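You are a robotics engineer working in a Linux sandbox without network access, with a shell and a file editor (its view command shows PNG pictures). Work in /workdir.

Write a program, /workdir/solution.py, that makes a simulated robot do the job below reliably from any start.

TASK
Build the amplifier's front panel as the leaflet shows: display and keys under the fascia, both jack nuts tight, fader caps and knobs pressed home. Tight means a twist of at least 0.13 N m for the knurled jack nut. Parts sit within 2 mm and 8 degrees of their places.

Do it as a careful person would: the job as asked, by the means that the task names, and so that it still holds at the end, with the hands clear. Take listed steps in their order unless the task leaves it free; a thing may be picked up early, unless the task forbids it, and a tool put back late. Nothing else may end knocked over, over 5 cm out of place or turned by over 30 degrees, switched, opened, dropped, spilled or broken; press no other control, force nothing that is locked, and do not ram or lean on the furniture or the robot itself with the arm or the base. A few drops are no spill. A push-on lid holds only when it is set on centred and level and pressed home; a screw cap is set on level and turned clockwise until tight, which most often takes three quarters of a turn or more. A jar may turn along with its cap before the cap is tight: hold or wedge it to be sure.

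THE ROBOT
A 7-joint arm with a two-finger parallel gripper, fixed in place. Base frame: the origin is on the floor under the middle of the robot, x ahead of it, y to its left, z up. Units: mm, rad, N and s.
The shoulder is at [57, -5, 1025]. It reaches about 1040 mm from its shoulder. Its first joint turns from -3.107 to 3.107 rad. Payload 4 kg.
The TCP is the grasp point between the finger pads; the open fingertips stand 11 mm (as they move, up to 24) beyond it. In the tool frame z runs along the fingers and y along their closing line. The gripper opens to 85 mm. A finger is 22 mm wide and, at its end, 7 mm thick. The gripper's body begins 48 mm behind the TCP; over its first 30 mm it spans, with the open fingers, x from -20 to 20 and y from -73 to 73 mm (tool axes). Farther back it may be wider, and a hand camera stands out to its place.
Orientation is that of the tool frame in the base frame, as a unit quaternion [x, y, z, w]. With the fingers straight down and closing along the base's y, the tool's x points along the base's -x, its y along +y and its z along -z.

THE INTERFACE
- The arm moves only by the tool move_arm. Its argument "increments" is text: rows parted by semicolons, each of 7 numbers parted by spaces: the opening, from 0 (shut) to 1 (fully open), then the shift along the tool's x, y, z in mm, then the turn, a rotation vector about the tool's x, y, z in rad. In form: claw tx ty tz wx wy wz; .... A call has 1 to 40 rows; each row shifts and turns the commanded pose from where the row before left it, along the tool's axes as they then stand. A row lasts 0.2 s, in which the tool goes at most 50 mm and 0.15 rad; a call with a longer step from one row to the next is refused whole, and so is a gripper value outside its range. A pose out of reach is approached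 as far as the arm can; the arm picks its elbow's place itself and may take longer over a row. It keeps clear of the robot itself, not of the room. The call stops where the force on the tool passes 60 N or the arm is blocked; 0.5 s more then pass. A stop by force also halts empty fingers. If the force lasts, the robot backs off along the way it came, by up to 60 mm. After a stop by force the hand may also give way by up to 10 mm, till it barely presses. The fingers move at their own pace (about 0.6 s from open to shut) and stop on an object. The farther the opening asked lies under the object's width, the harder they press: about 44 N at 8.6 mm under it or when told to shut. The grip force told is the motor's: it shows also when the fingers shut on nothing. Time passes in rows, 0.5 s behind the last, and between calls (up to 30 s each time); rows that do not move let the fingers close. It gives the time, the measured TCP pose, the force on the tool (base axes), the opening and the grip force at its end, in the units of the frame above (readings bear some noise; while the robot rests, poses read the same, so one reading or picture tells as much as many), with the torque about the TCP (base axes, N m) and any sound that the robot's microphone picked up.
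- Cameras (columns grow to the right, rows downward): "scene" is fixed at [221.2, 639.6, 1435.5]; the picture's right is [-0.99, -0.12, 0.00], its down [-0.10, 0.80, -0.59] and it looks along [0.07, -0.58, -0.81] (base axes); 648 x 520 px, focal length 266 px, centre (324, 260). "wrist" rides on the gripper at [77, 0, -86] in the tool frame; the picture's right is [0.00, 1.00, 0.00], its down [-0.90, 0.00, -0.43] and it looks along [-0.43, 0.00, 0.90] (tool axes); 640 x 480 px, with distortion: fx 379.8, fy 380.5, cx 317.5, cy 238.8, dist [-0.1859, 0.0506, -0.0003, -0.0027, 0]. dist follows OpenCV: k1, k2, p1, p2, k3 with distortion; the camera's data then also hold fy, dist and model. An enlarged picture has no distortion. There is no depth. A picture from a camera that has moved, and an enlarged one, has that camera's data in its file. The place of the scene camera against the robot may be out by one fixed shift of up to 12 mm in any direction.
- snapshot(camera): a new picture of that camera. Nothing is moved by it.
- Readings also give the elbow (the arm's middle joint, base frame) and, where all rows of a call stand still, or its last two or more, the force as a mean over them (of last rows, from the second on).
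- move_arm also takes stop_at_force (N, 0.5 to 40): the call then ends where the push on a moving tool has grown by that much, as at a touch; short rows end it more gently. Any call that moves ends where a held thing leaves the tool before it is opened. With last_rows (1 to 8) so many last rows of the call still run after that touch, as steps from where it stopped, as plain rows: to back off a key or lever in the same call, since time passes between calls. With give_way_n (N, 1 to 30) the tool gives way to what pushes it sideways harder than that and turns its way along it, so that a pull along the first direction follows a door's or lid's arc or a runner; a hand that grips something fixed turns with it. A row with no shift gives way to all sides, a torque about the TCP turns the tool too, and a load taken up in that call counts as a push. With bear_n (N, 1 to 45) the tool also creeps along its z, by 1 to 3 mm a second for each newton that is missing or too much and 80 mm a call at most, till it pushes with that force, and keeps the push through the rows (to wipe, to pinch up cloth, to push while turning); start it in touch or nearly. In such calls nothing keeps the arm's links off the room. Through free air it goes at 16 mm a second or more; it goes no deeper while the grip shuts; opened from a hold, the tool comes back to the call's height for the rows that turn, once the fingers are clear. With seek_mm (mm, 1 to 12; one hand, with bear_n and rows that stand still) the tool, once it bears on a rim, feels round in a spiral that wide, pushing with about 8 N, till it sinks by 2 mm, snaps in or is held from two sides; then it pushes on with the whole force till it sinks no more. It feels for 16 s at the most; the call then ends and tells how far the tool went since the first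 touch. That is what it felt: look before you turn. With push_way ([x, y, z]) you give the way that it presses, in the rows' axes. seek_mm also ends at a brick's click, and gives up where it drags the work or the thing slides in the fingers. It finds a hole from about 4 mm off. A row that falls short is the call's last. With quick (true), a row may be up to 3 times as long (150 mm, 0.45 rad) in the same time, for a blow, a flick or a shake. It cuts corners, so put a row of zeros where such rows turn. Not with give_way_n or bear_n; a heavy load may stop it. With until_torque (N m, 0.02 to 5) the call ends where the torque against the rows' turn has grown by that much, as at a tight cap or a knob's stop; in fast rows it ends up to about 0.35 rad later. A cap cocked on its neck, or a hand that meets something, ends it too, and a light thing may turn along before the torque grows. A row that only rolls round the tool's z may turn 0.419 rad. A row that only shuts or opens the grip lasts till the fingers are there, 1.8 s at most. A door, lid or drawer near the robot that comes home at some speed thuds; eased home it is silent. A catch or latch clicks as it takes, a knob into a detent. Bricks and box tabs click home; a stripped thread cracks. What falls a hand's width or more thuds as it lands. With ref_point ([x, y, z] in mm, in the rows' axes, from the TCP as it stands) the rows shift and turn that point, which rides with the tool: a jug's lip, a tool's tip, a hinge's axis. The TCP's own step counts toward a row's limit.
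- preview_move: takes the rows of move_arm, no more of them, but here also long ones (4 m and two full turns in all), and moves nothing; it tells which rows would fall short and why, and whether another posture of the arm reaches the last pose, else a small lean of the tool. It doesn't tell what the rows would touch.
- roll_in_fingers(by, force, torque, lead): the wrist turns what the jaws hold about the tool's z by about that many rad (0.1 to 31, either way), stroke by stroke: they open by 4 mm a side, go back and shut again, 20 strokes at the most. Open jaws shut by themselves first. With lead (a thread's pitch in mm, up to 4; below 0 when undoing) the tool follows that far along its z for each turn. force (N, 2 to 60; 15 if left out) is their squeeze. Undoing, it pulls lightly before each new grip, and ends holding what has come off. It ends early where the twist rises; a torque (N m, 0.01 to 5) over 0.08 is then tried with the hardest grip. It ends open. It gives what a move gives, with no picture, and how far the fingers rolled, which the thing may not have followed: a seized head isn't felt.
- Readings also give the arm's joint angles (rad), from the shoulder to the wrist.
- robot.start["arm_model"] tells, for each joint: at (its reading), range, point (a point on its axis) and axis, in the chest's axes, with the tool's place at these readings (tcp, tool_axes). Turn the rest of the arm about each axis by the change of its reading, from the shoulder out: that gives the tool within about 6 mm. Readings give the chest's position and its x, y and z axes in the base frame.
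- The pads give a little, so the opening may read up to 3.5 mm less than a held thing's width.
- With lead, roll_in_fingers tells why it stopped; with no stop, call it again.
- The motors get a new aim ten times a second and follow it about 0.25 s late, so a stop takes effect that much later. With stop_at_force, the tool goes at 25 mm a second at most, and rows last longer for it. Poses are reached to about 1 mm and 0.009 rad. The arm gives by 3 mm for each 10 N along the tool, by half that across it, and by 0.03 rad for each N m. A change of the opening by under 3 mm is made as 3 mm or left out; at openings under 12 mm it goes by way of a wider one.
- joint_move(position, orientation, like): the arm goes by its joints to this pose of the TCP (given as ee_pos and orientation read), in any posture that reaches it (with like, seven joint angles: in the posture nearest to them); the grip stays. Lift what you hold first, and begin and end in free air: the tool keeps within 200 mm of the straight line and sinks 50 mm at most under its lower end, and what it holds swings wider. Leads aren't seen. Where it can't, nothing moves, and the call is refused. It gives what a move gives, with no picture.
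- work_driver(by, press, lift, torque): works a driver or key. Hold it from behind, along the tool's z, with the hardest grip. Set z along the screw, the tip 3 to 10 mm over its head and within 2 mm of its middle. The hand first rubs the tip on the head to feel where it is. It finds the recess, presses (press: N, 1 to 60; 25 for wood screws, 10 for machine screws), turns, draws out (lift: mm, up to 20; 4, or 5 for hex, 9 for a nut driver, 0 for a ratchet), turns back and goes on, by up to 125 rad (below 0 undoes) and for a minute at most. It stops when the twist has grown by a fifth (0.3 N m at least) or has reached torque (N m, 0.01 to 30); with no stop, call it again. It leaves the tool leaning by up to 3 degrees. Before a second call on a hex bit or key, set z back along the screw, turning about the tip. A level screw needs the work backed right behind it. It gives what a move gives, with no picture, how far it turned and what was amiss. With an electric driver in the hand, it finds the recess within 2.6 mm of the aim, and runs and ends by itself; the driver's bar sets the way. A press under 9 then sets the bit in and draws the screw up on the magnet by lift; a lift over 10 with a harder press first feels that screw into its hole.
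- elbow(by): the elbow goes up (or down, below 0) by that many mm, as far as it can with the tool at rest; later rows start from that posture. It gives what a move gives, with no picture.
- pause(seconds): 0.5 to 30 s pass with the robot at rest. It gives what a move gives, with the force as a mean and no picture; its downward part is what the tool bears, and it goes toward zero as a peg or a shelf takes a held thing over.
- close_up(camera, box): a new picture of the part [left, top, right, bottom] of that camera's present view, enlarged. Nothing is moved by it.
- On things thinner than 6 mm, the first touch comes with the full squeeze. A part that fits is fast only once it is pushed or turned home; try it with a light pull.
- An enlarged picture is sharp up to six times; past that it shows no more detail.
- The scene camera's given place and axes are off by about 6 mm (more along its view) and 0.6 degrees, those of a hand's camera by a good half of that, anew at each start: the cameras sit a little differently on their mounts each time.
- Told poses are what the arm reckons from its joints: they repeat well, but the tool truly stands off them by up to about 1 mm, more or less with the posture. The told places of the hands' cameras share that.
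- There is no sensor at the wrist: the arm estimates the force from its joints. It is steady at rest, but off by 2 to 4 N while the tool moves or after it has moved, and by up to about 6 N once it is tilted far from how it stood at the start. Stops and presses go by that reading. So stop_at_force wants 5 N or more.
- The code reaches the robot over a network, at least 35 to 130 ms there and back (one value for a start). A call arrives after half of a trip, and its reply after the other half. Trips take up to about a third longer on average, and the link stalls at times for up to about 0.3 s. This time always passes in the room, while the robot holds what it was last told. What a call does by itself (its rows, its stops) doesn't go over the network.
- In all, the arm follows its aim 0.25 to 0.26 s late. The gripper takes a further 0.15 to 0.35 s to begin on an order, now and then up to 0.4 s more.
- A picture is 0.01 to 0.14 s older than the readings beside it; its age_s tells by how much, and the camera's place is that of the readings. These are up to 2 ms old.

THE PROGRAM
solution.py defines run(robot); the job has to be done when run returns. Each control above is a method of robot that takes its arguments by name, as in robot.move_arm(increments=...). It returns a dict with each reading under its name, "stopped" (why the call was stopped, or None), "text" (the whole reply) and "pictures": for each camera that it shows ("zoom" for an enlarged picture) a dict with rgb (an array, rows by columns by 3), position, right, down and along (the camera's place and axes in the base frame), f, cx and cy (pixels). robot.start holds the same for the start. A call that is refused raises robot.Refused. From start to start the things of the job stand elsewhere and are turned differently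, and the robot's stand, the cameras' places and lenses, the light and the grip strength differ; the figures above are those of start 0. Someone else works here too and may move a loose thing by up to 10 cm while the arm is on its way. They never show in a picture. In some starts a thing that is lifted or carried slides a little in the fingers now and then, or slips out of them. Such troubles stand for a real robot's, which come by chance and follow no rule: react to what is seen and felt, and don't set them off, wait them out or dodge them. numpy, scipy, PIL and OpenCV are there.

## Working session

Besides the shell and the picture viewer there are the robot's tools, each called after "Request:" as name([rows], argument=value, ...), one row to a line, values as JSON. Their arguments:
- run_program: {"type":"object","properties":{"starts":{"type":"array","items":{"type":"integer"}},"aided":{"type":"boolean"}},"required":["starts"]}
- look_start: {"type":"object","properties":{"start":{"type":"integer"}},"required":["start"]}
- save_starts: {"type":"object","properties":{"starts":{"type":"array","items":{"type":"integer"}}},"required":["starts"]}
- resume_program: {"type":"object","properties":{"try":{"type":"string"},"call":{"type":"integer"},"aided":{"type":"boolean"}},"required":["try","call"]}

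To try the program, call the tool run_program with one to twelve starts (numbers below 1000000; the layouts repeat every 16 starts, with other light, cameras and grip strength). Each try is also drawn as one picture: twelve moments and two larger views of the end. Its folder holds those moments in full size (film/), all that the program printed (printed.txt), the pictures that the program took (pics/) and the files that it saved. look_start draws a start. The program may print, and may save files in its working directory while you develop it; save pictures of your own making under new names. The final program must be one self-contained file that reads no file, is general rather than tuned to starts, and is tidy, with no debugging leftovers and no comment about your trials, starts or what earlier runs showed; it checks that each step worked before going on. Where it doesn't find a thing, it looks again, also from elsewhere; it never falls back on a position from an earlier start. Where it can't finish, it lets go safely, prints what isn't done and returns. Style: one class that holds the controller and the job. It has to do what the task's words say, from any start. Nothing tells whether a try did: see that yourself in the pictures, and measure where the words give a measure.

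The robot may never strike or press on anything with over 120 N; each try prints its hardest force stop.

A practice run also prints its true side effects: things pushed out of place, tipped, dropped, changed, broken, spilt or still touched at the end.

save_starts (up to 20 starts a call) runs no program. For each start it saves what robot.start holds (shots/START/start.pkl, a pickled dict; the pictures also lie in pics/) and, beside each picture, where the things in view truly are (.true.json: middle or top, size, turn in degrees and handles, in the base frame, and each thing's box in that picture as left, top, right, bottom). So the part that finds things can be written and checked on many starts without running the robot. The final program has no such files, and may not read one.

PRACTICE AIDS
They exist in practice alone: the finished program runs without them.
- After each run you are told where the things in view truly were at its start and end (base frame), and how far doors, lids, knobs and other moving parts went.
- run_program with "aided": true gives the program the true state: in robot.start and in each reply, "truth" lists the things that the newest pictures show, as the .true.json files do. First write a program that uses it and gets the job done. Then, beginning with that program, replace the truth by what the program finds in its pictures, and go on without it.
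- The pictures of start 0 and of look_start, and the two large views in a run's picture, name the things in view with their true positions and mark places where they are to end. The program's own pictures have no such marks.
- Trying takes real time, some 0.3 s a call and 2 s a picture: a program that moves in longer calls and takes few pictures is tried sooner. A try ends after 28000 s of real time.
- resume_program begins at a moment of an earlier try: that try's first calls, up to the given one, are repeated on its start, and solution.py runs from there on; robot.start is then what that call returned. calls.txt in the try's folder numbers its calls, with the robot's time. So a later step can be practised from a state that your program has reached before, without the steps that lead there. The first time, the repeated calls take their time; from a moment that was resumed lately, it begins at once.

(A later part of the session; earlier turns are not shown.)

```bash
cd /workdir && cat dev/harvest.py; python dev/harvest.py 022 2>&1 | tail -3; ls runs/022_start52 runs/022_start52/pics; cat runs/022_start52/calls.txt | cut -c1-250; cat dev/p3b_find.py; df -h /workdir | tail -1
```

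```text
exec(open('/workdir/dev/lib.py').read())
import sys
for d in sorted(glob.glob(f'/workdir/runs/{sys.argv[1]}_*')):
    r=os.path.basename(d); L=logof(r)
    for tag in sys.argv[2:] or ('display','held'):
        pickle.dump([pack(r,l) for l in L if l['tag']==tag],open(f'/workdir/dev/ds/{tag}_{r}.pkl','wb'))
  File "<string>", line 64, in logof
  File "<string>", line 59, in stream
FileNotFoundError: [Errno 2] No such file or directory: '/workdir/runs/022_start52/log.pkl'
runs/022_start52:
calls.txt
film
film.png
joints.txt
notes.txt
npics
pics
printed.txt
solution.py
truth.pkl

runs/022_start52/pics:
000_scene.json
000_scene.png
000_wrist.json
000_wrist.png
003_wrist.json
003_wrist.png
005_wrist.json
005_wrist.png
008_wrist.json
008_wrist.png
011_wrist.json
011_wrist.png
1 13.4 s joint_move
2 13.5 s snapshot
3 16.6 s joint_move
4 16.7 s snapshot
5 19.4 s joint_move
6 19.5 s snapshot
7 25.3 s joint_move
8 25.5 s snapshot
9 29.0 s move_arm
10 29.9 s move_arm
11 31.2 s move_arm
12 47.7 s joint_move
13 49.4 s move_arm


def ground_at(x, y):
    """The height of what lies under a place of the panel frame."""
    for body in (FOAM, JOB_BOARD):
        low, high = body.corners[0].min(0), body.corners[0].max(0)
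        if low[0] < x < high[0] and low[1] < y < high[1]:
            return high[2]
    return BENCH_TOP


def resting(kind, rest):
    """The part's pose when it is turned by rest and lies centred on the plane z = 0."""
    corners = carry(turn(*rest), np.vstack(kind.shape.corners))
    x, y, _ = (corners.min(0) + corners.max(0)) / 2
    return shift(-x, -y, -corners[:, 2].min()) @ turn(*rest)


def middle_of(thing):
    return carry(thing.pose, thing.kind.middle * UP)


def board_blue(view, panel):
    """The job board's colour in a view."""
    rgb, clear = colours_at(view, plan_grid(panel, span(340, 5), span(150, 5) - 95, 0))
    blue = rgb[clear & (rgb[..., 2] > 1.05 * rgb[..., 0]) & (rgb[..., 2] > rgb[..., 1])]
    return np.median(blue, 0) if len(blue) > 50 else np.array([115, 138, 160], np.float32)


def plan_of(view, panel, covers):
    """The bench from above, and how much each place differs from its surroundings.

    covers are the hulls of the big things whose places are known.
    """
    plan = Record(cell=2.0, z=6.0, eye=carry(inverse(panel), view.camera[:3, 3]), panel=panel, blue=board_blue(view, panel))
    plan.xs, plan.ys = span(460, plan.cell), span(240, plan.cell) - 100
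    points = plan_grid(panel, plan.xs, plan.ys, plan.z)
    plan.rgb, plan.clear = colours_at(view, points)
    bare = plan.clear.copy()
    bare[bare] = ~hidden(points[bare], view.camera[:3, 3], covers)
    rgb = np.log(np.where(bare[..., None], plan.rgb, plan.blue) + 20)
    gaps = []
    for axis in (0, 1):
        padded = np.pad(np.moveaxis(rgb, axis, 0), ((40, 40), (0, 0), (0, 0)), "reflect")
        usual = np.sort([padded[k:k + rgb.shape[axis]] for k in range(0, 81, 8)], 0)[5]
        gaps.append(np.abs(rgb - np.moveaxis(usual, 0, axis)).max(2))
    plan.oddness = np.minimum(np.minimum(*gaps) / 0.35, 1) * bare
    return plan


def odd_spots(plan):
    """The places on the bench where a loose part may lie."""
    on_bench = (np.abs(plan.ys + 98) < 200)[:, None] & (np.abs(plan.xs) < 410)
    oddness = cv2.GaussianBlur(plan.oddness * on_bench, (0, 0), 2.5)
    spots = []
    while oddness.max() > 0.42 and len(spots) < 50:
        row, column = np.unravel_index(oddness.argmax(), oddness.shape)
        spots.append((plan.xs[column], plan.ys[row]))
        cv2.circle(oddness, (int(column), int(row)), 7, 0, -1)
    return spots


def appearance(kind, pose, plan):
    """The likeliest colour of a part at this pose, and how well the plan bears out such a part."""
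    corners = np.vstack(kind.shape.corners)
    rays = carry(inverse(plan.panel) @ pose, corners) - plan.eye
    cells = ((plan.eye + rays * (plan.z - plan.eye[2]) / rays[:, 2:])[:, :2] - [plan.xs[0], plan.ys[0]]) / plan.cell
    whole, core = [cv2.fillConvexPoly(np.zeros(plan.clear.shape, np.uint8), cv2.convexHull(
        np.rint(share * cells + (1 - share) * cells.mean(0)).astype(np.int32)), 1) for share in (1.05, 0.75)]
    red, green, blue = np.log((np.array(cv2.mean(plan.rgb, core)[:3]) + 10) / (plan.blue + 10))
    seen = np.array([red - green, blue - green, (red + green + blue) / 3])
    gaps = {name: np.linalg.norm((seen - COLOURS[name]) * [1, 1, 0.6]) for name in kind.colours}
    colour = min(gaps, key=gaps.get)
    return Record(colour=colour, match=math.exp(-(gaps[colour] / 0.45) ** 4), fill=cv2.mean(plan.oddness, core)[0],
                  whole=plan.clear[whole > 0].all())


def best_lying(kind, rest, spot, view, panel):
    """The best match, near a spot, of a part that lies in one of its ways."""
    limit, step = 14 if kind is VOLUME else 10, 2
    period = 2 * PI if rest[0] % PI or rest[1] else kind.symmetry
    centre = kind.middle * UP
    pose = panel @ shift(*spot, ground_at(*spot)) @ resting(kind, rest)
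    turns = np.arange(0, period or 0.1, PI / 10)
    pose = search(kind.shape, spun(pose, turns, centre), grid(limit, step), [view], 0.6 * step, 60).pose
    turns = span(0.16, 0.053) if period else [0]
    return search(kind.shape, spun(pose, turns, centre), grid(step, step / 3), [view], 0.6)


def things_in(view, plan, thorough):
    """The loose parts that a wide view shows whole; if thorough, also those that have toppled."""
    spots = odd_spots(plan)
    guesses, things = [], []
    for toppled in (False, True)[:1 + thorough]:
        for spot in spots:
            upright = plan.panel @ shift(*spot, ground_at(*spot))
            if any(thing.merit > 0.6 and within(thing, carry(upright, 6 * UP), 10) for thing in things):
                continue
            for kind in SMALL_KINDS:
                if appearance(kind, upright, plan).match < 0.02:
                    continue
                for rest in kind.rests if toppled else [UPRIGHT]:
                    found = best_lying(kind, rest, spot, view, plan.panel)
                    looks = appearance(kind, found.pose, plan)
                    merit = found.score * looks.match * min(1.0, looks.fill / 0.7)
                    guesses.append(Record(kind=kind, colour=looks.colour, pose=found.pose, whole=looks.whole,
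                                          merit=merit * (0.8 if toppled else 1)))
            things = []
            for guess in sorted(guesses, key=lambda g: -g.merit):
                if guess.merit > 0.25 and not any(overlap(guess, thing) for thing in things):
                    things.append(guess)
    return [thing for thing in things if thing.whole]


def refit(thing, view, slack=2.0):
    """The part's pose on the bench, measured again in a close view."""
    return fit(thing.kind.shape, thing.pose, [view], (slack, slack, 0.2, 0.01, 0.01, 0.05 * slack), (2, 1.5, 1, 0.7),
               frame=shift(*middle_of(thing)))


def identify(guess, view, plan):
    """The part that a close view shows where a guess lies, if any."""
    spot = carry(inverse(plan.panel), middle_of(guess))[:2]
    best = Record(merit=0.0)
    for toppled in (False, True):
        for kind in SMALL_KINDS:
            if appearance(kind, plan.panel @ shift(*spot, ground_at(*spot)), plan).match < 0.02:
                continue
            for rest in kind.rests if toppled else [UPRIGHT]:
                found = refit(Record(kind=kind, pose=best_lying(kind, rest, spot, view, plan.panel).pose), view)
                looks = appearance(kind, found.pose, plan)
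                merit = found.support * min(1.0, looks.match / 0.6) * (0.92 if toppled else 1)
                note("    id", kind.name, looks.colour, rest, "%.2f %.2f" % (found.support, looks.match))  #D
                if merit > best.merit:
                    best = Record(kind=kind, colour=looks.colour, pose=found.pose, merit=merit)
        if best.merit > 0.7:
            break
    return best if best.merit > 0.5 else None


def held_in(view, kind, held):
    """A part's pose in the hand: where it was taken, or where it has sunk or swung to between the pads."""
    pose = view.tool @ held
    pinch = rigid(view.tool[:3, :3], carry(pose, kind.pinch * UP))
    swings = [pinch @ turn(y=angle) @ inverse(pinch) @ pose for angle in span(0.4, 0.05)]
    slides = np.array(list(itertools.product(span(7, 0.7), [0], span(7, 0.7) + 3))) @ pinch[:3, :3].T
    sunk = search(kind.shape, [pose], np.outer(np.arange(0, 10, 0.4), -UP), [view], 0.5).pose
    swung = search(kind.shape, swings, slides, [view], 0.5).pose
    fits = [fit(kind.shape, start, [view], (0.7, 0.7, 1, 0.02, 0.02, 0.02), (2, 1.5, 1, 0.7, 0.5), frame=pinch)
            for start in (pose, sunk)]
    fits.append(fit(kind.shape, swung, [view], (2, 0.7, 2, 0.02, 0.1, 0.02), (1.5, 1, 1, 0.7, 0.5), frame=pinch))
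    found = fits[np.argmax([found.count * likelihood for found, likelihood in zip(fits, (1, 0.8, 0.6))])]
    note("  held", *["%.2f/%d" % (f.support, f.count) for f in fits], six_of(inverse(pinch) @ found.pose @ inverse(pose) @ pinch) * S)  #D
    note("  SLID") if found is not fits[0] else None  #D
    keep("held", view, kind=kind.name, pose=found.pose, prior=pose)  #D
    return inverse(view.tool) @ found.pose if found.support > 0.35 else None


def within(thing, point, margin):
    half = np.array(thing.kind.size) / 2
    return np.all(np.abs(carry(inverse(thing.pose), point) - half[2] * UP) < half + margin)


def overlap(a, b):
    return within(a, middle_of(b), 5) or within(b, middle_of(a), 5)


def mosaic(views, panel, xs, ys, z):
    """The bench from above, each place from the nearest view, scaled to the board's blue in it."""
    points = plan_grid(panel, xs, ys, z)
    colours, nearest = np.zeros(points.shape), np.full(points.shape[:2], np.inf)
    for view in views:
        rgb, clear = colours_at(view, points)
        distance = np.linalg.norm(points - view.camera[:3, 3], axis=2)
        clear &= distance < nearest
        colours[clear], nearest[clear] = (rgb[clear] + 10) / (board_blue(view, panel) + 10), distance[clear]
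    x, y = np.meshgrid(xs, ys)
    return colours, np.isfinite(nearest) & (y > BENCH_EDGE) & ((abs(x) > 172) | (abs(y) > 56))


def slab(length, width, rim):
    def pattern(x, y):
        outside = np.maximum(abs(x) - length / 2, abs(y) - width / 2)
        return np.where(outside < 0, 1.0, np.where(outside < rim, -0.5, 0.0))
    return pattern


def rough_display(views, panel):
    """Where a dark grey slab lies."""
    xs, ys = span(420, 2.0), span(220, 2.0) - 110
    colours, known = mosaic(views, panel, xs, ys, 4)
    red, green, blue = np.moveaxis(np.log(colours + 1e-3), -1, 0)
    tint = np.hypot(red - green - 0.12, blue - green + 0.14)
    grey = np.clip(np.minimum((0.15 - green) / 0.15, (0.11 - tint - 0.1 * green) / 0.04), -1, 1)
    grey = cv2.morphologyEx(np.where(known, grey, -1), cv2.MORPH_CLOSE, np.ones((5, 5))) * known
    found = best_match(grey * (abs(xs) < 386), xs, ys, slab(66, 24, 8), 46, np.radians(range(0, 180, 5)))
    x, y = found.pose[:2, 3]
    return panel @ found.pose @ shift(z=ground_at(x, y) - 4)


def rough_fascia(views, panel):
    """Where a big pale plate lies; which way round is left open."""
    xs, ys = span(420, 3.0), span(220, 3.0) - 110
    colours, known = mosaic(views, panel, xs, ys, PLATE)
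    red, green, blue = np.moveaxis(np.log(colours + 1e-3), -1, 0)
    pale = np.clip(np.minimum((red - blue - 0.17) / 0.1, (green + 0.25) / 0.15), -1, 1)
    return panel @ best_match(pale * known, xs, ys, slab(320, 88, 14), 186, np.radians(range(0, 180, 2))).pose


def fascia_in(views, guess):
    """The fascia near a guess, the right way round."""
    fits = []
    for pose in spun(guess, (0, PI)):
        rough = search(FASCIA, spun(pose, span(0.04, 0.01)), grid(12, 1.5), views, 1.5, 300)
        fits.append(fit(FASCIA, rough.pose, views, (3, 3, 2, 0.01, 0.01, 0.02), (3, 2, 1.5, 1)))
    return max(fits, key=lambda found: found.support)


def lettering(pose, views):
    """How much more green print shows on the display's left (its digits) and on its right (its unit)."""
    xs = span(27, 0.5)
    points = plan_grid(pose, xs, span(7, 0.5), 17.3)
    shares = []
    for view in views:
        if unit(view.camera[:3, 3] - points[0, 0]) @ pose[:3, 2] > 0.35:
            rgb, clear = colours_at(view, points)
            greenness = np.log((rgb[..., 1] + 10) / (rgb[..., 0] + 10))
            printed = (greenness > np.percentile(greenness, 30) + 0.15) * clear
            shares.append((printed[:, xs < -8].mean(), printed[:, xs > 8].mean()))
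    return np.mean(shares, 0) if shares else None


def display_in(views, guess):
    """The display near a guess, however it lies."""
    centre = shift(z=DISPLAY.middle)
    tries = []
    for roll, pitch in itertools.product(np.arange(0, PI, PI / 10), span(0.4, 0.2)):
        poses = [guess @ centre @ turn(z=yaw) @ turn(y=pitch) @ turn(x=roll) @ inverse(centre) for yaw in span(0.3, 0.1)]
        tries.append(search(DISPLAY_BODY, poses, grid(15, 3, span(9, 3)), views, 2.0, 50))
    fits = [fit(DISPLAY_BODY, rough.pose, views, (4, 4, 4, 0.2, 0.15, 0.1), (4, 3, 2, 1.5, 1))
            for rough in sorted(tries, key=lambda rough: -rough.score)[:8]]
    body = max(fits, key=lambda found: found.support).pose
    ways = [body @ centre @ turn(*flip) @ inverse(centre) for flip in ((0, 0, 0), (0, 0, PI), (PI, 0, 0), (0, PI, 0))]
    prints = [lettering(pose, views) for pose in ways]
    merits = [0.04 if shares is None else 2 * shares[0] - shares[1] for shares in prints]
    body = ways[int(np.argmax(merits))]
    fits = [fit(DISPLAY.shape, body @ centre @ turn(x=roll) @ inverse(centre), views, (1, 1, 1, 0.1, 0.03, 0.03),
                (1.5, 1, 0.8, 0.7), frame=body @ centre) for roll in span(0.18, 0.06)]
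    return max(fits, key=lambda found: found.support)
/dev/vda        252G  3.6G   78G   5% /
```

View /workdir/runs/022_start52/film.png

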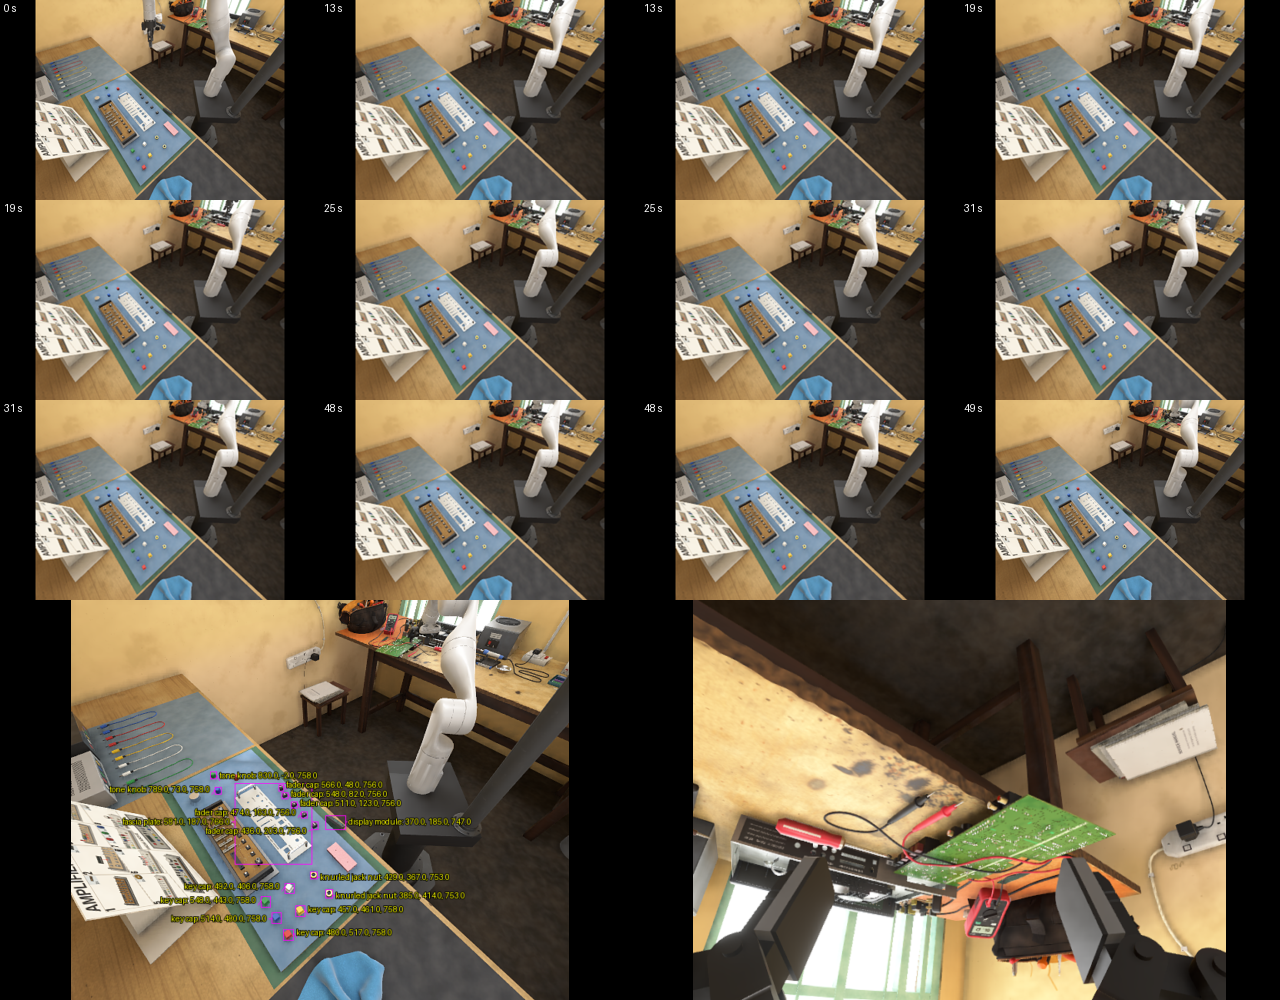

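```bash
cd /workdir && sed -i 's|    r=os.path.basename(d); L=logof(r)|    if not os.path.exists(d+"/log.pkl"): continue\n    r=os.path.basename(d); L=logof(r)|' dev/harvest.py && (python dev/harvest.py 022 display held panel check close take wide survey fascia seated > /tmp/harv.txt 2>&1 &) ; cat dev/p3_vision.py; ls shots | head -50
```

```text
# ---------------------------------------------------------------- pictures

def view_of(picture):
    """A picture with its lens and the pose of its camera, as the robot tells it."""
    axes = np.array([picture["right"], picture["down"], picture["along"]], float).T
    told = rigid(Rotation.from_matrix(axes).as_matrix(), picture["position"])
    return Record(rgb=np.asarray(picture["rgb"], np.float32), told=told, camera=told, hand=[],
                  focal=np.array([picture["f"], picture.get("fy") or picture["f"]], float),
                  centre=np.array([picture["cx"], picture["cy"]], float),
                  dist=picture.get("dist"), cache={})


def pixels(view, seen):
    """Where points, given in the camera's frame, fall in the picture."""
    depth = np.maximum(seen[..., 2], 1.0)
    x, y = np.clip(seen[..., 0] / depth, -2, 2), np.clip(seen[..., 1] / depth, -2, 2)
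    if view.dist is not None:
        k1, k2, p1, p2, k3 = (float(k) for k in view.dist)
        r2 = x * x + y * y
        gain = 1 + r2 * (k1 + r2 * (k2 + r2 * k3))
        x, y = (x * gain + 2 * p1 * x * y + p2 * (r2 + 2 * x * x),
                y * gain + 2 * p2 * x * y + p1 * (r2 + 2 * y * y))
    return np.stack([x * view.focal[0] + view.centre[0], y * view.focal[1] + view.centre[1]], -1)


def project(view, points):
    return pixels(view, carry(inverse(view.camera), points))


def inside(view, spots, margin=0.0):
    height, width = view.rgb.shape[:2]
    x, y = spots[..., 0], spots[..., 1]
    return (x >= margin) & (x <= width - 1 - margin) & (y >= margin) & (y <= height - 1 - margin)


def blurred(view, sigma):
    """The picture, smoothed, with more contrast in its dark parts."""
    sigma = round(max(sigma, 0.7) * 4) / 4
    if sigma not in view.cache:
        view.cache[sigma] = cv2.GaussianBlur(22 * np.sqrt(view.rgb + 8), (0, 0), sigma)
    return view.cache[sigma]


def sample(image, spots):
    spots = spots.astype(np.float32)
    return cv2.remap(image, spots[..., 0], spots[..., 1], cv2.INTER_LINEAR, None, cv2.BORDER_REPLICATE)


def colours_at(view, points):
    """The colours at an array (rows by columns) of points, and where the view holds them."""
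    spots = project(view, points)
    clear = inside(view, spots, 1)
    if view.hand:
        clear[clear] = ~hidden(points[clear], view.camera[:3, 3], view.hand)
    return sample(view.rgb, spots), clear


def plan_grid(frame, xs, ys, z):
    x, y = np.meshgrid(xs, ys)
    return carry(frame, np.stack([x, y, np.full(x.shape, z)], -1))


# ---------------------------------------------------------------- fitting edge models

def visible_edges(shape, pose, view, blockers=()):
    hulls = shape.hulls + moved(view.hand + list(blockers), inverse(pose))
    edges = seen_from(carry(inverse(pose), view.camera[:3, 3]), shape.edges, hulls)
    return edges[inside(view, project(view, carry(pose, edges[:, :3])), 4)]


def match_edges(edges, pose, view, reach):
    """Search across each edge, by reach mm either way, for the picture's own edge."""
    if not len(edges):
        return None
    seen = inverse(view.camera) @ pose
    points = carry(seen, edges[:, :3])
    spots = pixels(view, points)
    along = unit(pixels(view, carry(seen, edges[:, :3] + 0.3 * edges[:, 3:6])) - spots)
    across = np.c_[-along[:, 1], along[:, 0]]
    scale = view.focal[0] / points[:, 2]
    span = np.maximum(reach * scale, 1.6)
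    image = blurred(view, np.median(span) / 5)
    steps = np.linspace(-1.25, 1.25, 21)
    line = spots[:, None] + (span[:, None] * steps)[..., None] * across[:, None]
    sideways = (along * np.maximum(0.8 * scale, 1)[:, None])[:, None]
    profile = sum(sample(image, line + k * sideways) for k in (-1, -0.5, 0, 0.5, 1)) / 5
    slope = profile[:, 2:] - profile[:, :-2]
    slope -= np.median(slope, 1, keepdims=True) * (span > 3)[:, None, None]
    sign = edges[:, 13:14]
    strength = np.where(sign == 0, np.linalg.norm(slope, axis=2), slope.sum(2) * sign / 1.7)
    left, middle, right = strength[:, :-2], strength[:, 1:-1], strength[:, 2:]
    merit = middle * ((middle >= left) & (middle >= right)) * np.exp(-0.6 * steps[2:-2] ** 2)
    best = (np.arange(len(edges)), merit.argmax(1))
    bend = np.minimum(left[best] - 2 * middle[best] + right[best], -1e-6)
    offset = (steps[2:-2][best[1]] + 0.0625 * (left[best] - right[best]) / bend) * span
    contrast = np.maximum(merit[best], 0) * 10 * math.hypot(max(np.median(span) / 5, 0.7), 1) / span
    weight = contrast / (contrast + 30)
    return Record(points=edges[:, :3], target=spots + offset[:, None] * across, across=across,
                  scale=scale, weight=weight)


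def fit(shape, pose, views, slack, reaches, blockers=(), frame=None):
    """Refine a pose so that the shape's edges lie on those in the views.

    slack is the expected error of the pose along and about the axes of the frame (its own, if none);
    of several cameras, each may stand a little off too. Gives the pose and the share of the shape's
    edges that the views bear out.
    """
    frame = pose if frame is None else frame
    wobble = 0.4 * (len(views) > 1)

    def poses_of(x):
        body = frame @ motion(x[:6] * slack) @ inverse(frame) @ pose
        return [shift(*view.camera[:3, :2] @ off * wobble) @ body for view, off in zip(views, x[6:].reshape(-1, 2))] + [body]

    def misses(x):
        return np.concatenate([((project(view, carry(body, m.points)) - m.target) * m.across).sum(1) / m.scale
                               for view, body, m in zip(views, poses_of(x), matches) if m])

    x = np.zeros(6 + 2 * len(views))
    for reach in reaches:
        matches = [match_edges(visible_edges(shape, body, view, blockers), body, view, reach)
                   for view, body in zip(views, poses_of(x))]
        trust = np.concatenate([m.weight if m else [] for m in matches])
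        if len(trust) < 12:
            return Record(pose=pose, support=0.0, count=0)
        miss = misses(x)
        slopes = np.stack([(misses(x + 1e-3 * e) - miss) / 1e-3 for e in np.eye(len(x))], 1)
        step = np.zeros(len(x))
        for spread in (0.8, 0.5, 0.35, 0.25, 0.25):
            weight = trust / (1 + ((miss + slopes @ step) / (spread * reach)) ** 2) ** 2 / (0.3 + 0.4 * reach) ** 2
            normal = slopes.T @ (slopes * weight[:, None]) + np.eye(len(x))
            step = -np.linalg.solve(normal, slopes.T @ (weight * miss) + x)
        x = x + step
    agree = (trust > 0.22) & (np.abs(misses(x)) < 0.5 * reaches[-1])
    return Record(pose=poses_of(x)[-1], support=float(agree.mean()), count=int(agree.sum()))


def edge_maps(view, radius):
    """For each of 12 directions, how sharp an edge of that direction lies within radius pixels."""
    key = ("edges", round(radius))
    if "edges" not in view.cache:
        gx, gy = [cv2.Sobel(blurred(view, 1.0), cv2.CV_32F, *order) / 8 for order in ((1, 0), (0, 1))]
        cosine, sine = (gx * gx - gy * gy).sum(2), 2 * (gx * gy).sum(2)
        power = np.hypot(cosine, sine) + 1e-3
        view.cache["edges"] = [np.rint(255 * np.maximum(cosine * math.cos(angle) + sine * math.sin(angle), 0) ** 2
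                                       / (power * (power + 30))).astype(np.uint8) for angle in np.arange(12) * PI / 6]
    if key not in view.cache:
        size = (2 * (key[1] // 2) + 1,) * 2
        reach = np.ones((2 * key[1] + 1,) * 2, np.uint8)
        view.cache[key] = np.array([np.pad(cv2.blur(cv2.dilate(m, reach), size), 1) for m in view.cache["edges"]])
    return view.cache[key]


def edge_scores(shape, pose, shifts, view, play, most):
    """How well the shape's edges lie on edges of the view, for each small shift of a pose."""
    seen = inverse(view.camera) @ pose
    edges = visible_edges(shape, pose, view)
    edges = edges[::1 + len(edges) // most]
    points = carry(seen, edges[:, :3])
    probes = [np.zeros(3), *view.camera[:3, :3], edges[:, 3:6] @ seen[:3, :3].T]
    spots, *others = pixels(view, np.array([points + probe for probe in probes]))
    slopes = np.array(others) - spots
    column, row = [np.clip(spots[:, k] + 1.5 + shifts @ slopes[:3, :, k], 0, limit + 1).astype(np.int32)
                   for k, limit in enumerate(view.rgb.shape[1::-1])]
    direction = np.rint(np.arctan2(slopes[3, :, 0], -slopes[3, :, 1]) * 12 / PI).astype(int) % 12
    maps = edge_maps(view, max(1.0, play * view.focal[0] / max(seen[2, 3], 60)))
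    return maps[direction, row, column].sum(1) / 255 / (len(edges) + 4)


def search(shape, poses, shifts, views, play, most=160):
    """The best of the poses, each tried with all the shifts; edges may miss by play mm."""
    scores = np.array([np.mean([edge_scores(shape, pose, shifts, view, play, most) for view in views], 0)
                       for pose in poses])
    best, offset = np.unravel_index(scores.argmax(), scores.shape)
    return Record(pose=shift(*shifts[offset]) @ poses[best], score=float(scores.max()))


def grid(limit, step, heights=(0,)):
    """Shifts in a level square, at some heights."""
    return np.array(list(itertools.product(span(limit, step), span(limit, step), heights)), float)


def spun(pose, turns, centre=(0, 0, 0)):
    """The pose turned by each of the angles about an upright line through a point of its own."""
    pivot = shift(*carry(pose, centre))
    return [pivot @ turn(z=angle) @ inverse(pivot) @ pose for angle in turns]


def span(limit, step):
    return np.arange(-round(limit / step), round(limit / step) + 1) * step


# ---------------------------------------------------------------- finding things

def best_match(evidence, xs, ys, pattern, limit, angles):
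    """The level pose at which pattern(x, y), which ends within limit, best fits a map of evidence."""
    cell = xs[1] - xs[0]
    x, y = np.meshgrid(span(limit, cell), span(limit, cell))
    best = Record(score=-np.inf)
    for angle in angles:
        weights = pattern(x * math.cos(angle) + y * math.sin(angle), y * math.cos(angle) - x * math.sin(angle))
        scores = cv2.filter2D(evidence.astype(np.float32), -1, weights / np.abs(weights).sum(),
                              borderType=cv2.BORDER_CONSTANT)
        _, top, _, (column, row) = cv2.minMaxLoc(scores)
        if top > best.score:
            best = Record(score=top, pose=shift(xs[column], ys[row]) @ turn(z=angle))
    return best


def blueness(rgb):
    return np.clip((rgb[..., 2] - rgb[..., 0]) / (rgb.sum(-1) + 40) / 0.12 + 0.3, -1, 1)


def rough_panel(views):
    """The rough panel frame: a brown circuit board on a big blue board, on wood."""
    def pattern(x, y):
        weights = np.where((abs(x) < 385) & (abs(y + 95) < 215), -2.0, 0.0)
        weights[(abs(x) < 360) & (abs(y + 95) < 170)] = 1
        weights[(abs(x) < 170) & (y > -175) & (y < 55)] = 0
        weights[(abs(x) < 150) & (abs(y) < 42)] = -4
        return weights

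    xs = span(1020, 6.0)
    points = plan_grid(np.eye(4), xs, xs, BENCH_HEIGHT + 8)
    evidence = 0
    for view in views:
        rgb, clear = colours_at(view, points)
        evidence = evidence + blueness(rgb) * clear * (carry(inverse(view.camera), points)[..., 2] > 100)
    return shift(z=BENCH_HEIGHT) @ best_match(evidence, xs, xs, pattern, 490, np.radians(range(0, 360, 2))).pose


def board_in(view, guess, limit):
    """The control board in one view, within limit of a guess."""
    wide = limit > 20
    step = 3 if wide else 1.5
    rough = search(BOARD, spun(guess, span(0.06, 0.015) if wide else [0]),
                   grid(limit, step, span(20, 10) if wide else [0]), [view], 0.6 * step, 300)
    return fit(BOARD, rough.pose, [view], (5, 5, 8, 0.008, 0.008, 0.02), (4, 3, 2, 1.5, 1))


def hand_eye(views, boards, panel):
    """The level panel frame and the error of the camera's mount that best explain the boards seen."""
    corners = np.array(list(itertools.product((-120, 120), (-40, 40), (20, 55))), float)
    slack = np.array([3, 3, 3, 0.008, 0.008, 0.008])

    def unpack(x):
        return shift(*panel[:3, 3] + x[:3]) @ turn(z=heading(panel) + x[3] / 200), motion(x[4:] * slack)

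    def misses(x):
        frame, error = unpack(x)
        return np.concatenate([x[4:]] + [
            (pixels(view, carry(inverse(view.told @ error) @ frame, corners))
             - project(view, carry(board.pose, corners))).ravel() for view, board in zip(views, boards)])

    return unpack(least_squares(misses, np.zeros(10), loss="soft_l1").x)
0
1
10
11
12
13
14
15
2
3
4
5
6
7
8
9
```

```bash
cd /workdir && cat dev/p2_parts.py dev/p3c_room.py; cat dev/lib.py
```

```text
# ---------------------------------------------------------------- the product

FRONT_ROW, BACK_ROW, FADER_ROW = -22.0, 22.0, 20.0
KEY_PLACES = {"blue": (-82, FRONT_ROW), "green": (-56, FRONT_ROW), "yellow": (-30, FRONT_ROW),
              "white": (-4, FRONT_ROW), "red": (-124, BACK_ROW)}
TONE_PLACES = {"blue": (26, FRONT_ROW), "green": (56, FRONT_ROW), "red": (86, FRONT_ROW)}
VOLUME_PLACE = (112, 19)
JACK_PLACES = ((-116, FRONT_ROW), (116, FRONT_ROW))
FADER_PLACES = ((-25, 26), (-1, 18), (23, 13), (47, 20), (71, 28))
DISPLAY_PLACE = (-74, BACK_ROW)
RAIL_TOP, STEM_TOP, SOCKET_TOP, JACK_TOP, LEVER_TOP, SHAFT_TOP = 35.8, 35.9, 33.6, 47.2, 49.9, 55.0
PLATE, HANDLE_X, HANDLE_Y, HANDLE_TOP = 3.0, 150.0, 32.0, 35.0


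def board_shape():
    bodies = [prism(oblong(0, 0, 336, 104), 0, 8, 16, "top"),
              prism(oblong(0, 0, 300, 84), 8, 21, show="none"),
              prism(oblong(*DISPLAY_PLACE, 60, 12), 21, SOCKET_TOP, show="none")]
    for side in (-1, 1):
        bodies.append(prism(oblong(side * 150.5, 0, 9, 84), 8, RAIL_TOP, 8, "top"))
    for x, y in FADER_PLACES:
        bodies += [prism(oblong(x, FADER_ROW, 8.7, 39.8), 21, 31.8, 5, "top", -1),
                   prism(oblong(x, y, 1.8, 4.8), 31.8, LEVER_TOP, show="none")]
    for place in KEY_PLACES.values():
        bodies += [prism(oblong(*place, 13, 13), 21, 26.3, 5, "top"),
                   prism(oblong(*place, 3.9, 3.9), 26.3, STEM_TOP, 2, "top", -1)]
    for place in (*TONE_PLACES.values(), VOLUME_PLACE):
        bodies += [prism(disc(*place, 15.2, 16), 21, 35.6, show="top", sign=-1),
                   prism(disc(*place, 6), 35.6, SHAFT_TOP - 1, show="none"),
                   mark(disc(*place, 4.15, 8), SHAFT_TOP, -1)]
    for place in JACK_PLACES:
        bodies += [prism(oblong(*place, 15.9, 15.9), 21, RAIL_TOP, 5, "top"),
                   prism(disc(*place, 9.4), RAIL_TOP, JACK_TOP - 0.5, show="none"),
                   mark(disc(*place, 5.8), JACK_TOP, 1)]
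    return joined(*bodies)


def fascia_shape():
    holes = [oblong(*place, 15.6, 15.6) for place in KEY_PLACES.values()]
    holes += [oblong(x, FADER_ROW, 4.05, 33.8) for x, _ in FADER_PLACES]
    holes += [disc(*place, 7.4) for place in (*TONE_PLACES.values(), VOLUME_PLACE)]
    holes += [disc(*place, 10.8) for place in JACK_PLACES] + [oblong(*DISPLAY_PLACE, 68.1, 24.6)]
    bodies = [prism(oblong(0, 0, 320, 88), 0, PLATE, 5, "top")] + [mark(h, PLATE, 0, 4) for h in holes]
    for side in (-1, 1):
        x = side * HANDLE_X
        bodies += [prism(oblong(x, 0, 9, 73), HANDLE_TOP - 9, HANDLE_TOP, show="none")]
        bodies += [prism(disc(x, y, 9), PLATE, HANDLE_TOP, show="none") for y in (-HANDLE_Y, HANDLE_Y)]
    return joined(*bodies)


BOARD, FASCIA = board_shape(), fascia_shape()
FASCIA_SEAT = shift(z=RAIL_TOP)
COVERED_BOARD = joined(BOARD, placed(FASCIA, FASCIA_SEAT), prism(oblong(0, 0, 320, 88), 8, RAIL_TOP + PLATE, show="none"))
JOB_BOARD = prism(oblong(0, -95, 716, 336), -9, 0, show="none")
FOAM = prism(oblong(-243, -218, 90, 36), 0, 10, show="none")
BENCH_TOP, BENCH_EDGE, LEAFLET_LEFT = -9.0, -302.0, -185.0
BENCH_HEIGHT = 750.0

# Log ratios to the job board's blue: red over green, blue over green, and brightness.
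COLOURS = {"red": (1.0, -0.18, -0.35), "green": (-0.4, -0.55, -0.4), "blue": (-0.15, 0.33, -0.25),
           "yellow": (0.35, -0.95, 0.05), "brass": (0.3, -0.6, -0.15), "white": (0.2, -0.2, 0.35),
           "silver": (0.2, -0.22, 0.2), "black": (0.12, -0.14, -0.5)}


def underside(outline):
    return mark(outline[::-1], 0, -1, 1.5, -UP)


# Each kind of loose part stands on z = 0 of its own frame. It is held between its middle and pinch;
# symmetry is the turn about z that leaves it the same (0: any); rests are the turns that lay it on
# its other faces. In the panel frame, it meets what takes it at the height peg, has surely
# entered it under the height entry, and is home at seat.
UPRIGHT, ON_SIDE, ON_END, ON_HEAD = (0, 0, 0), (PI / 2, 0, 0), (0, PI / 2, 0), (PI, 0, 0)
KEY = Record(
    name="key cap", size=(14, 14, 18), middle=9, pinch=12.5, symmetry=PI / 2, rests=[(1.66, 0, 0), ON_HEAD],
    peg=STEM_TOP, entry=32.6, seat=28.8, colours=list(KEY_PLACES),
    shape=joined(prism(oblong(0, 0, 17.2, 17.2), 0, 1.3, 2, "outline"),
                 prism(oblong(0, 0, 13.9, 13.9), 1.3, 6.9, 2, "top"),
                 prism(oblong(0, 0, 13, 13), 6.9, 18, 2), underside(oblong(0, 0, 5, 5))))
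NUT = Record(
    name="jack nut", size=(18, 18, 9), middle=4.5, pinch=4.5, symmetry=0, rests=[ON_SIDE],
    peg=JACK_TOP, entry=45.8, seat=RAIL_TOP + PLATE, colours=["brass"],
    shape=joined(prism(disc(0, 0, 17.4), 0, 9.2), mark(disc(0, 0, 10.65, 24), 9.2, 1),
                 underside(disc(0, 0, 10.65, 24))))
FADER = Record(
    name="fader cap", size=(12, 16, 14), middle=7, pinch=8.5, symmetry=PI, rests=[ON_SIDE, ON_END, ON_HEAD],
    peg=LEVER_TOP, entry=46, seat=39.9, colours=["black"],
    shape=joined(prism(oblong(0, 0, 11.9, 16), 0, 9.55, 2), prism(oblong(0, 0, 11.1, 15.25), 9.55, 14.1, 2, "outline"),
                 mark(oblong(0, 0, 11, 1.5), 14.29, -1, 1.5)))
TONE = Record(
    name="tone knob", size=(18, 18, 19), middle=9.5, pinch=10.5, symmetry=0, rests=[ON_SIDE, ON_HEAD],
    peg=SHAFT_TOP, entry=50, seat=40.0, colours=list(TONE_PLACES),
    shape=joined(prism(disc(0, 0, 18.1), 0, 15.3, show="outline"), prism(disc(0, 0, 18.8), 15.3, 16.3, show="top"),
                 prism(disc(0, 0, 15.1), 16.3, 19, show="top"), underside(disc(0, 0, 8))))
VOLUME = Record(
    name="volume knob", size=(32, 32, 20), middle=10, pinch=11, symmetry=0, rests=[ON_SIDE, ON_HEAD],
    peg=SHAFT_TOP, entry=50, seat=40.0, colours=["silver"],
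    shape=joined(prism(disc(0, 0, 31.6), 0.45, 19.65), prism(disc(0, 0, 28), 0, 20, show="none"),
                 underside(disc(0, 0, 8))))
DISPLAY_BODY = prism(oblong(0, 0, 66, 22), 9, 17, radius=1.0)
DISPLAY = Record(
    name="display", size=(66, 22, 17), middle=12.85, pinch=11, symmetry=2 * PI, rests=[(1.53, 0, 0), (-1.53, 0, 0)],
    peg=SOCKET_TOP, entry=31.4, seat=24.9, colours=["black"],
    shape=joined(DISPLAY_BODY, mark(oblong(0, 0, 60, 18), 17.3, 1),
                 *[prism(disc(x, 0, 2), 0, 9, show="outline") for x in (-25, 25)]))
SMALL_KINDS = (KEY, NUT, FADER, TONE, VOLUME)


# ---------------------------------------------------------------- room for the hand

@functools.lru_cache(None)
def hand_points(opening):
    """Points on the outside of the fingers, the gripper, its camera and the wrist, in the tool frame."""
    def block(xs, ys, zs, pitch):
        axes = [np.linspace(low, high, 1 + math.ceil(abs(high - low) / pitch)) for low, high in (xs, ys, zs)]
        return np.array(list(itertools.product(*axes)))

    tip, half = tip_reach(opening), opening / 2
    blocks = [block((-40, 40), (-48, 48), (-300, -70), 40), block((40, 102), (-48, 48), (-125, -68), 16)]
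    for side in (-1, 1):
        blocks += [block((-8, 8), (side * half, side * (half + 6.5)), (tip, tip), 2.5),
                   block((-11, 11), (side * half, side * (half + 6.5)), (tip - 2.5, tip - 2.5), 2.5),
                   block((-8, 8), (side * (half + 7), side * (half + 11)), (tip - 6, tip - 6), 2.5),
                   block((-8, 8), (side * (half + 13), side * (half + 13)), (tip - 30, tip - 10), 3),
                   block((-15, 15), (side * (half + 5), side * (half + 19)), (tip - 33, tip - 33), 4),
                   block((-20, 20), (side * half, side * (half + 33)), (-70, tip - 43), 8)]
    return np.vstack(blocks)


def height_map(panel, bodies):
    """The heights over the panel frame, on a 1 mm grid, of the bench and of (shape, pose) bodies on it."""
    room = Record(origin=np.array([-620, -520]), frame=inverse(panel))
    x, y = np.meshgrid(np.arange(1240) + room.origin[0], np.arange(840) + room.origin[1])
    heights = np.where(y < BENCH_EDGE - 10, -200, np.where(abs(x) > 420, 40, BENCH_TOP))
    heights = np.where((y > 95) & (x > LEAFLET_LEFT), 3 * (y - 90), heights).astype(np.float32)
    bodies = [(JOB_BOARD, panel), (FOAM, panel), (BOARD, panel), *bodies]
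    blocks = [carry(room.frame @ pose, corners) for shape, pose in bodies for corners in shape.corners]
    for corners in sorted(blocks, key=lambda corners: corners[:, 2].max()):
        outline = cv2.convexHull(np.rint(corners[:, :2] - room.origin).astype(np.int32))
        cv2.fillConvexPoly(heights, outline, float(corners[:, 2].max()))
    room.grown = {margin: cv2.dilate(heights, cv2.getStructuringElement(cv2.MORPH_ELLIPSE, (2 * margin + 1,) * 2))
                  for margin in (1, 3, 6)}
    return room


def crowding(room, pose, openings):
    """How close the hand comes to things at a pose; infinite if it would touch."""
    points = carry(room.frame @ pose, np.vstack([hand_points(opening) for opening in openings]))
    column, row = np.rint(points[:, :2] - room.origin).astype(int).clip(0, (1239, 839)).T
    gaps = [(points[:, 2] - heights[row, column]).min() for heights in room.grown.values()]
    return np.inf if gaps[0] < 1.0 else 0.5 * (gaps[1] < 1.0) + 0.1 * (gaps[2] < 1.0) + 0.2 * max(0.0, 2.5 - gaps[0])


def alike(kind, pose):
    """All the poses in which the part looks the same."""
    return [pose @ turn(z=angle) for angle in np.arange(0, 2 * PI - 0.01, kind.symmetry or PI / 12)]


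def grasps_of(kind):
    """The ways to take a part: poses of the tool in the part's frame."""
    for yaw in np.arange(0, (kind.symmetry or 0.1) - 0.01, PI / 2):
        width = kind.size[0] if round(yaw / (PI / 2)) % 2 else kind.size[1]
        for pitch, y in itertools.product(np.radians(range(-180, 180, 5)), span(5, 5) if width > 40 else [0]):
            pinch = shift(0, y, kind.middle + (kind.pinch - kind.middle) * math.cos(pitch)) @ pointing_down(yaw, pitch)
            for aside, depth in itertools.product(span(9, 3), (4, 2, 0)):
                yield Record(tool=pinch @ shift(aside, 0, depth - tip_reach(width)), width=width,
                             cost=0.02 * (4 - depth) ** 2 + 0.1 * (abs(aside) + abs(y)) + 0.005 * width)


def fascia_grasps():
    """The ways to take the fascia: by a post and the bar of a handle."""
    for x, y, yaw, pitch in itertools.product((-HANDLE_X, HANDLE_X), (-26, 26), (-PI / 2, PI / 2), span(0.3, 0.05)):
        tool = shift(x, y, 9) @ pointing_down(yaw, pitch) @ shift(z=-tip_reach(8))
        yield Record(tool=tool, width=8, cost=0.2 * (y * yaw < 0))


def free_spots(room, radius):
    """The places on the job board that lie farthest from everything else."""
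    bare = (np.abs(room.grown[1]) < 0.5).astype(np.uint8)
    bare[-room.origin[1] - 70:] = 0
    clearance = cv2.distanceTransform(bare, cv2.DIST_L2, 5)
    spots = []
    while len(spots) < 7 and clearance.max() > radius:
        row, column = np.unravel_index(clearance.argmax(), clearance.shape)
        spots.append(room.origin + (column, row))
        cv2.circle(clearance, (int(column), int(row)), 55, 0, -1)
    return spots
import pickle,json,time,glob,os
exec(compile(''.join(open(_f).read() for _f in sorted(glob.glob('/workdir/dev/p[0-9]*_*.py'))+['/workdir/dev/xh.py']),'all','exec'))
def keep(*a,**k): pass
def note(*a,**k): print(*a,**k)
np.set_printoptions(precision=2, suppress=True, linewidth=200)
def fat(d):
    v=Record(**d); v.rgb=v.rgb.astype(np.float32); v.cache={}
    if v.hand and 'opening' not in d: v.hand=moved(finger_hulls(85,2),v.tool)
    return v
def load(s):
    D=pickle.load(open(f'/workdir/dev/sv/{s}.pkl','rb'))
    D['cal']=[fat(v) for v in D['cal']]; D['views']=[fat(v) for v in D['views']]; D['leaf']=fat(D['leaf']); return D
def draw(v,items,sc=1):
    im=cv2.resize(v.rgb.astype(np.uint8),None,fx=sc,fy=sc,interpolation=cv2.INTER_CUBIC)
    for shape,pose in items:
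        e=visible_edges(shape,pose,v)
        for p in project(v,carry(pose,e[:,:3])):
            cv2.circle(im,(int(round((p[0]+.5)*sc*16-8)),int(round((p[1]+.5)*sc*16-8))),14,(255,0,255),-1,cv2.LINE_AA,4)
    return im
def save(f,im): cv2.imwrite(f,np.ascontiguousarray(im[...,::-1]).astype(np.uint8))
def tile(ims,cols,size=None):
    ims=[cv2.resize(np.asarray(i,np.uint8),size,interpolation=cv2.INTER_AREA) if size else np.asarray(i,np.uint8) for i in ims]
    ims+=[np.zeros_like(ims[0])]*(-len(ims)%cols)
    return np.vstack([np.hstack(ims[i:i+cols]) for i in range(0,len(ims),cols)])
S=np.array([1,1,1,1e3,1e3,1e3])

def fit_dims(make,theta,views,poses,prior=1.0,slack=(1,1,1,.004,.004,.02),reaches=(1.5,1,.7,.5,.5),blockers=None,verbose=True):
    """poses: one per view, each free within slack"""
    theta=np.array(theta,float); th0=theta.copy(); slack=np.array(slack,float)+1e-9; X=np.zeros((len(views),6))
    for reach in reaches:
        sh=make(theta); M=[]
        for i,(v,P,x) in enumerate(zip(views,poses,X)):
            Q=P@motion(x*slack)
            ok=facing(sh.edges,carry(inverse(Q),v.camera[:3,3]))
            pts=carry(Q,sh.edges[:,:3])
            ok&=inside(v,project(v,pts),4)&~hidden(pts,v.camera[:3,3],moved(sh.hulls,Q)+v.hand+(blockers[i] if blockers else []))
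            M.append((ok,match_edges(sh.edges[ok],Q,v,reach)))
        J=[]
        for j in range(len(theta)):
            for d in (1e-3,-1e-3):
                e=make(theta+d*np.eye(len(theta))[j]).edges
                if len(e)==len(sh.edges): break
            J.append((e[:,:3]-sh.edges[:,:3])/d)
        J=np.array(J); n=len(theta)
        def res(z):
            pts=sh.edges[:,:3]+np.tensordot(z[:n]-theta,J,1); out=[]
            for v,P,x,(ok,m) in zip(views,poses,z[n:].reshape(-1,6),M):
                out.append(((project(v,carry(P@motion(x*slack),pts[ok]))-m.target)*m.across).sum(1)/m.scale*np.sqrt(m.weight)/(.3*reach))
            o=np.concatenate(out); o=np.sign(o)*np.sqrt(np.log1p(o*o))
            return np.concatenate([o,(z[:n]-th0)/prior,z[n:]])
        r=least_squares(res,np.r_[theta,X.ravel()],max_nfev=15)
        theta,X=r.x[:n],r.x[n:].reshape(-1,6)
    if verbose: print(theta,'median miss',np.median(abs(r.fun))*.3*reach)
    return theta,[P@motion(x*slack) for P,x in zip(poses,X)]

def rundir(r): return glob.glob(f'/workdir/runs/{r}' if '_' in r else f'/workdir/runs/{r}_*')[0]
def stream(f):
    out=[]
    with open(f,'rb') as h:
        while True:
            try: out.append(pickle.load(h))
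            except EOFError: return out
def logof(r):
    L=stream(rundir(r)+'/log.pkl')
    for i,l in enumerate(L): l['view'].setdefault('n',i+1)
    return L
def viewof(r,l):
    F=sorted(glob.glob(rundir(r)+'/pics/*.png'),key=lambda f:int(os.path.basename(f).split('_')[0]))
    f=F[l['view']['n']-1-int(open(rundir(r)+'/npics').read())]
    return Record(**l['view'],rgb=cv2.imread(f)[...,::-1].astype(np.float32),cache={})
def stateof(r,n): return revive(pickle.load(open(rundir(r)+'/state%d.pkl'%n,'rb')))
def truthat(r,call):
    T=stream(rundir(r)+'/truth.pkl'); return [t for c,ts in T if c==call for t in ts]
def pack(r,l):
    v=viewof(r,l); return {**l,'png':cv2.imencode('.png',v.rgb.astype(np.uint8))[1],'truth':truthat(r,l['view']['call']),'run':r}
def unpack(l): return Record(**l['view'],rgb=cv2.imdecode(l['png'],1).astype(np.float32),cache={})
def dataset(tag): return [l for f in sorted(glob.glob(f'/workdir/dev/ds/{tag}_*.pkl')) for l in pickle.load(open(f,'rb'))]
```

Request:
save_starts(starts=[1008,1009,1010,1011,1012,1013,1014,1015,1016,1017,1018,1019,1020,1021,1022,1023,1024,1025,1026,1027])

```text
shots/1008: start.pkl, pics/000_scene.true.json, pics/000_wrist.true.json
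shots/1009: start.pkl, pics/000_scene.true.json, pics/000_wrist.true.json
shots/1010: start.pkl, pics/000_scene.true.json, pics/000_wrist.true.json
shots/1011: start.pkl, pics/000_scene.true.json, pics/000_wrist.true.json
shots/1012: start.pkl, pics/000_scene.true.json, pics/000_wrist.true.json
shots/1013: start.pkl, pics/000_scene.true.json, pics/000_wrist.true.json
shots/1014: start.pkl, pics/000_scene.true.json, pics/000_wrist.true.json
shots/1015: start.pkl, pics/000_scene.true.json, pics/000_wrist.true.json
shots/1016: start.pkl, pics/000_scene.true.json, pics/000_wrist.true.json
shots/1017: start.pkl, pics/000_scene.true.json, pics/000_wrist.true.json
shots/1018: start.pkl, pics/000_scene.true.json, pics/000_wrist.true.json
shots/1019: start.pkl, pics/000_scene.true.json, pics/000_wrist.true.json
shots/1020: start.pkl, pics/000_scene.true.json, pics/000_wrist.true.json
shots/1021: start.pkl, pics/000_scene.true.json, pics/000_wrist.true.json
shots/1022: start.pkl, pics/000_scene.true.json, pics/000_wrist.true.json
shots/1023: start.pkl, pics/000_scene.true.json, pics/000_wrist.true.json
shots/1024: start.pkl, pics/000_scene.true.json, pics/000_wrist.true.json
shots/1025: start.pkl, pics/000_scene.true.json, pics/000_wrist.true.json
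shots/1026: start.pkl, pics/000_scene.true.json, pics/000_wrist.true.json
shots/1027: start.pkl, pics/000_scene.true.json, pics/000_wrist.true.json
```

Request:
save_starts(starts=[1028,1029,1030,1031,1032,1033,1034,1035,1036,1037,1038,1039,1040,1041,1042,1043,1044,1045,1046,1047])

```text
shots/1028: start.pkl, pics/000_scene.true.json, pics/000_wrist.true.json
shots/1029: start.pkl, pics/000_scene.true.json, pics/000_wrist.true.json
shots/1030: start.pkl, pics/000_scene.true.json, pics/000_wrist.true.json
shots/1031: start.pkl, pics/000_scene.true.json, pics/000_wrist.true.json
shots/1032: start.pkl, pics/000_scene.true.json, pics/000_wrist.true.json
shots/1033: start.pkl, pics/000_scene.true.json, pics/000_wrist.true.json
shots/1034: start.pkl, pics/000_scene.true.json, pics/000_wrist.true.json
shots/1035: start.pkl, pics/000_scene.true.json, pics/000_wrist.true.json
shots/1036: start.pkl, pics/000_scene.true.json, pics/000_wrist.true.json
shots/1037: start.pkl, pics/000_scene.true.json, pics/000_wrist.true.json
shots/1038: start.pkl, pics/000_scene.true.json, pics/000_wrist.true.json
shots/1039: start.pkl, pics/000_scene.true.json, pics/000_wrist.true.json
shots/1040: start.pkl, pics/000_scene.true.json, pics/000_wrist.true.json
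shots/1041: start.pkl, pics/000_scene.true.json, pics/000_wrist.true.json
shots/1042: start.pkl, pics/000_scene.true.json, pics/000_wrist.true.json
shots/1043: start.pkl, pics/000_scene.true.json, pics/000_wrist.true.json
shots/1044: start.pkl, pics/000_scene.true.json, pics/000_wrist.true.json
shots/1045: start.pkl, pics/000_scene.true.json, pics/000_wrist.true.json
shots/1046: start.pkl, pics/000_scene.true.json, pics/000_wrist.true.json
shots/1047: start.pkl, pics/000_scene.true.json, pics/000_wrist.true.json
```

Request:
save_starts(starts=[1048,1049,1050,1051,1052,1053,1054,1055,1056,1057,1058,1059,1060,1061,1062,1063,1064,1065,1066,52])

```text
shots/1048: start.pkl, pics/000_scene.true.json, pics/000_wrist.true.json
shots/1049: start.pkl, pics/000_scene.true.json, pics/000_wrist.true.json
shots/1050: start.pkl, pics/000_scene.true.json, pics/000_wrist.true.json
shots/1051: start.pkl, pics/000_scene.true.json, pics/000_wrist.true.json
shots/1052: start.pkl, pics/000_scene.true.json, pics/000_wrist.true.json
shots/1053: start.pkl, pics/000_scene.true.json, pics/000_wrist.true.json
shots/1054: start.pkl, pics/000_scene.true.json, pics/000_wrist.true.json
shots/1055: start.pkl, pics/000_scene.true.json, pics/000_wrist.true.json
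shots/1056: start.pkl, pics/000_scene.true.json, pics/000_wrist.true.json
shots/1057: start.pkl, pics/000_scene.true.json, pics/000_wrist.true.json
shots/1058: start.pkl, pics/000_scene.true.json, pics/000_wrist.true.json
shots/1059: start.pkl, pics/000_scene.true.json, pics/000_wrist.true.json
shots/1060: start.pkl, pics/000_scene.true.json, pics/000_wrist.true.json
shots/1061: start.pkl, pics/000_scene.true.json, pics/000_wrist.true.json
shots/1062: start.pkl, pics/000_scene.true.json, pics/000_wrist.true.json
shots/1063: start.pkl, pics/000_scene.true.json, pics/000_wrist.true.json
shots/1064: start.pkl, pics/000_scene.true.json, pics/000_wrist.true.json
shots/1065: start.pkl, pics/000_scene.true.json, pics/000_wrist.true.json
shots/1066: start.pkl, pics/000_scene.true.json, pics/000_wrist.true.json
shots/52: start.pkl, pics/000_scene.true.json, pics/000_wrist.true.json
```

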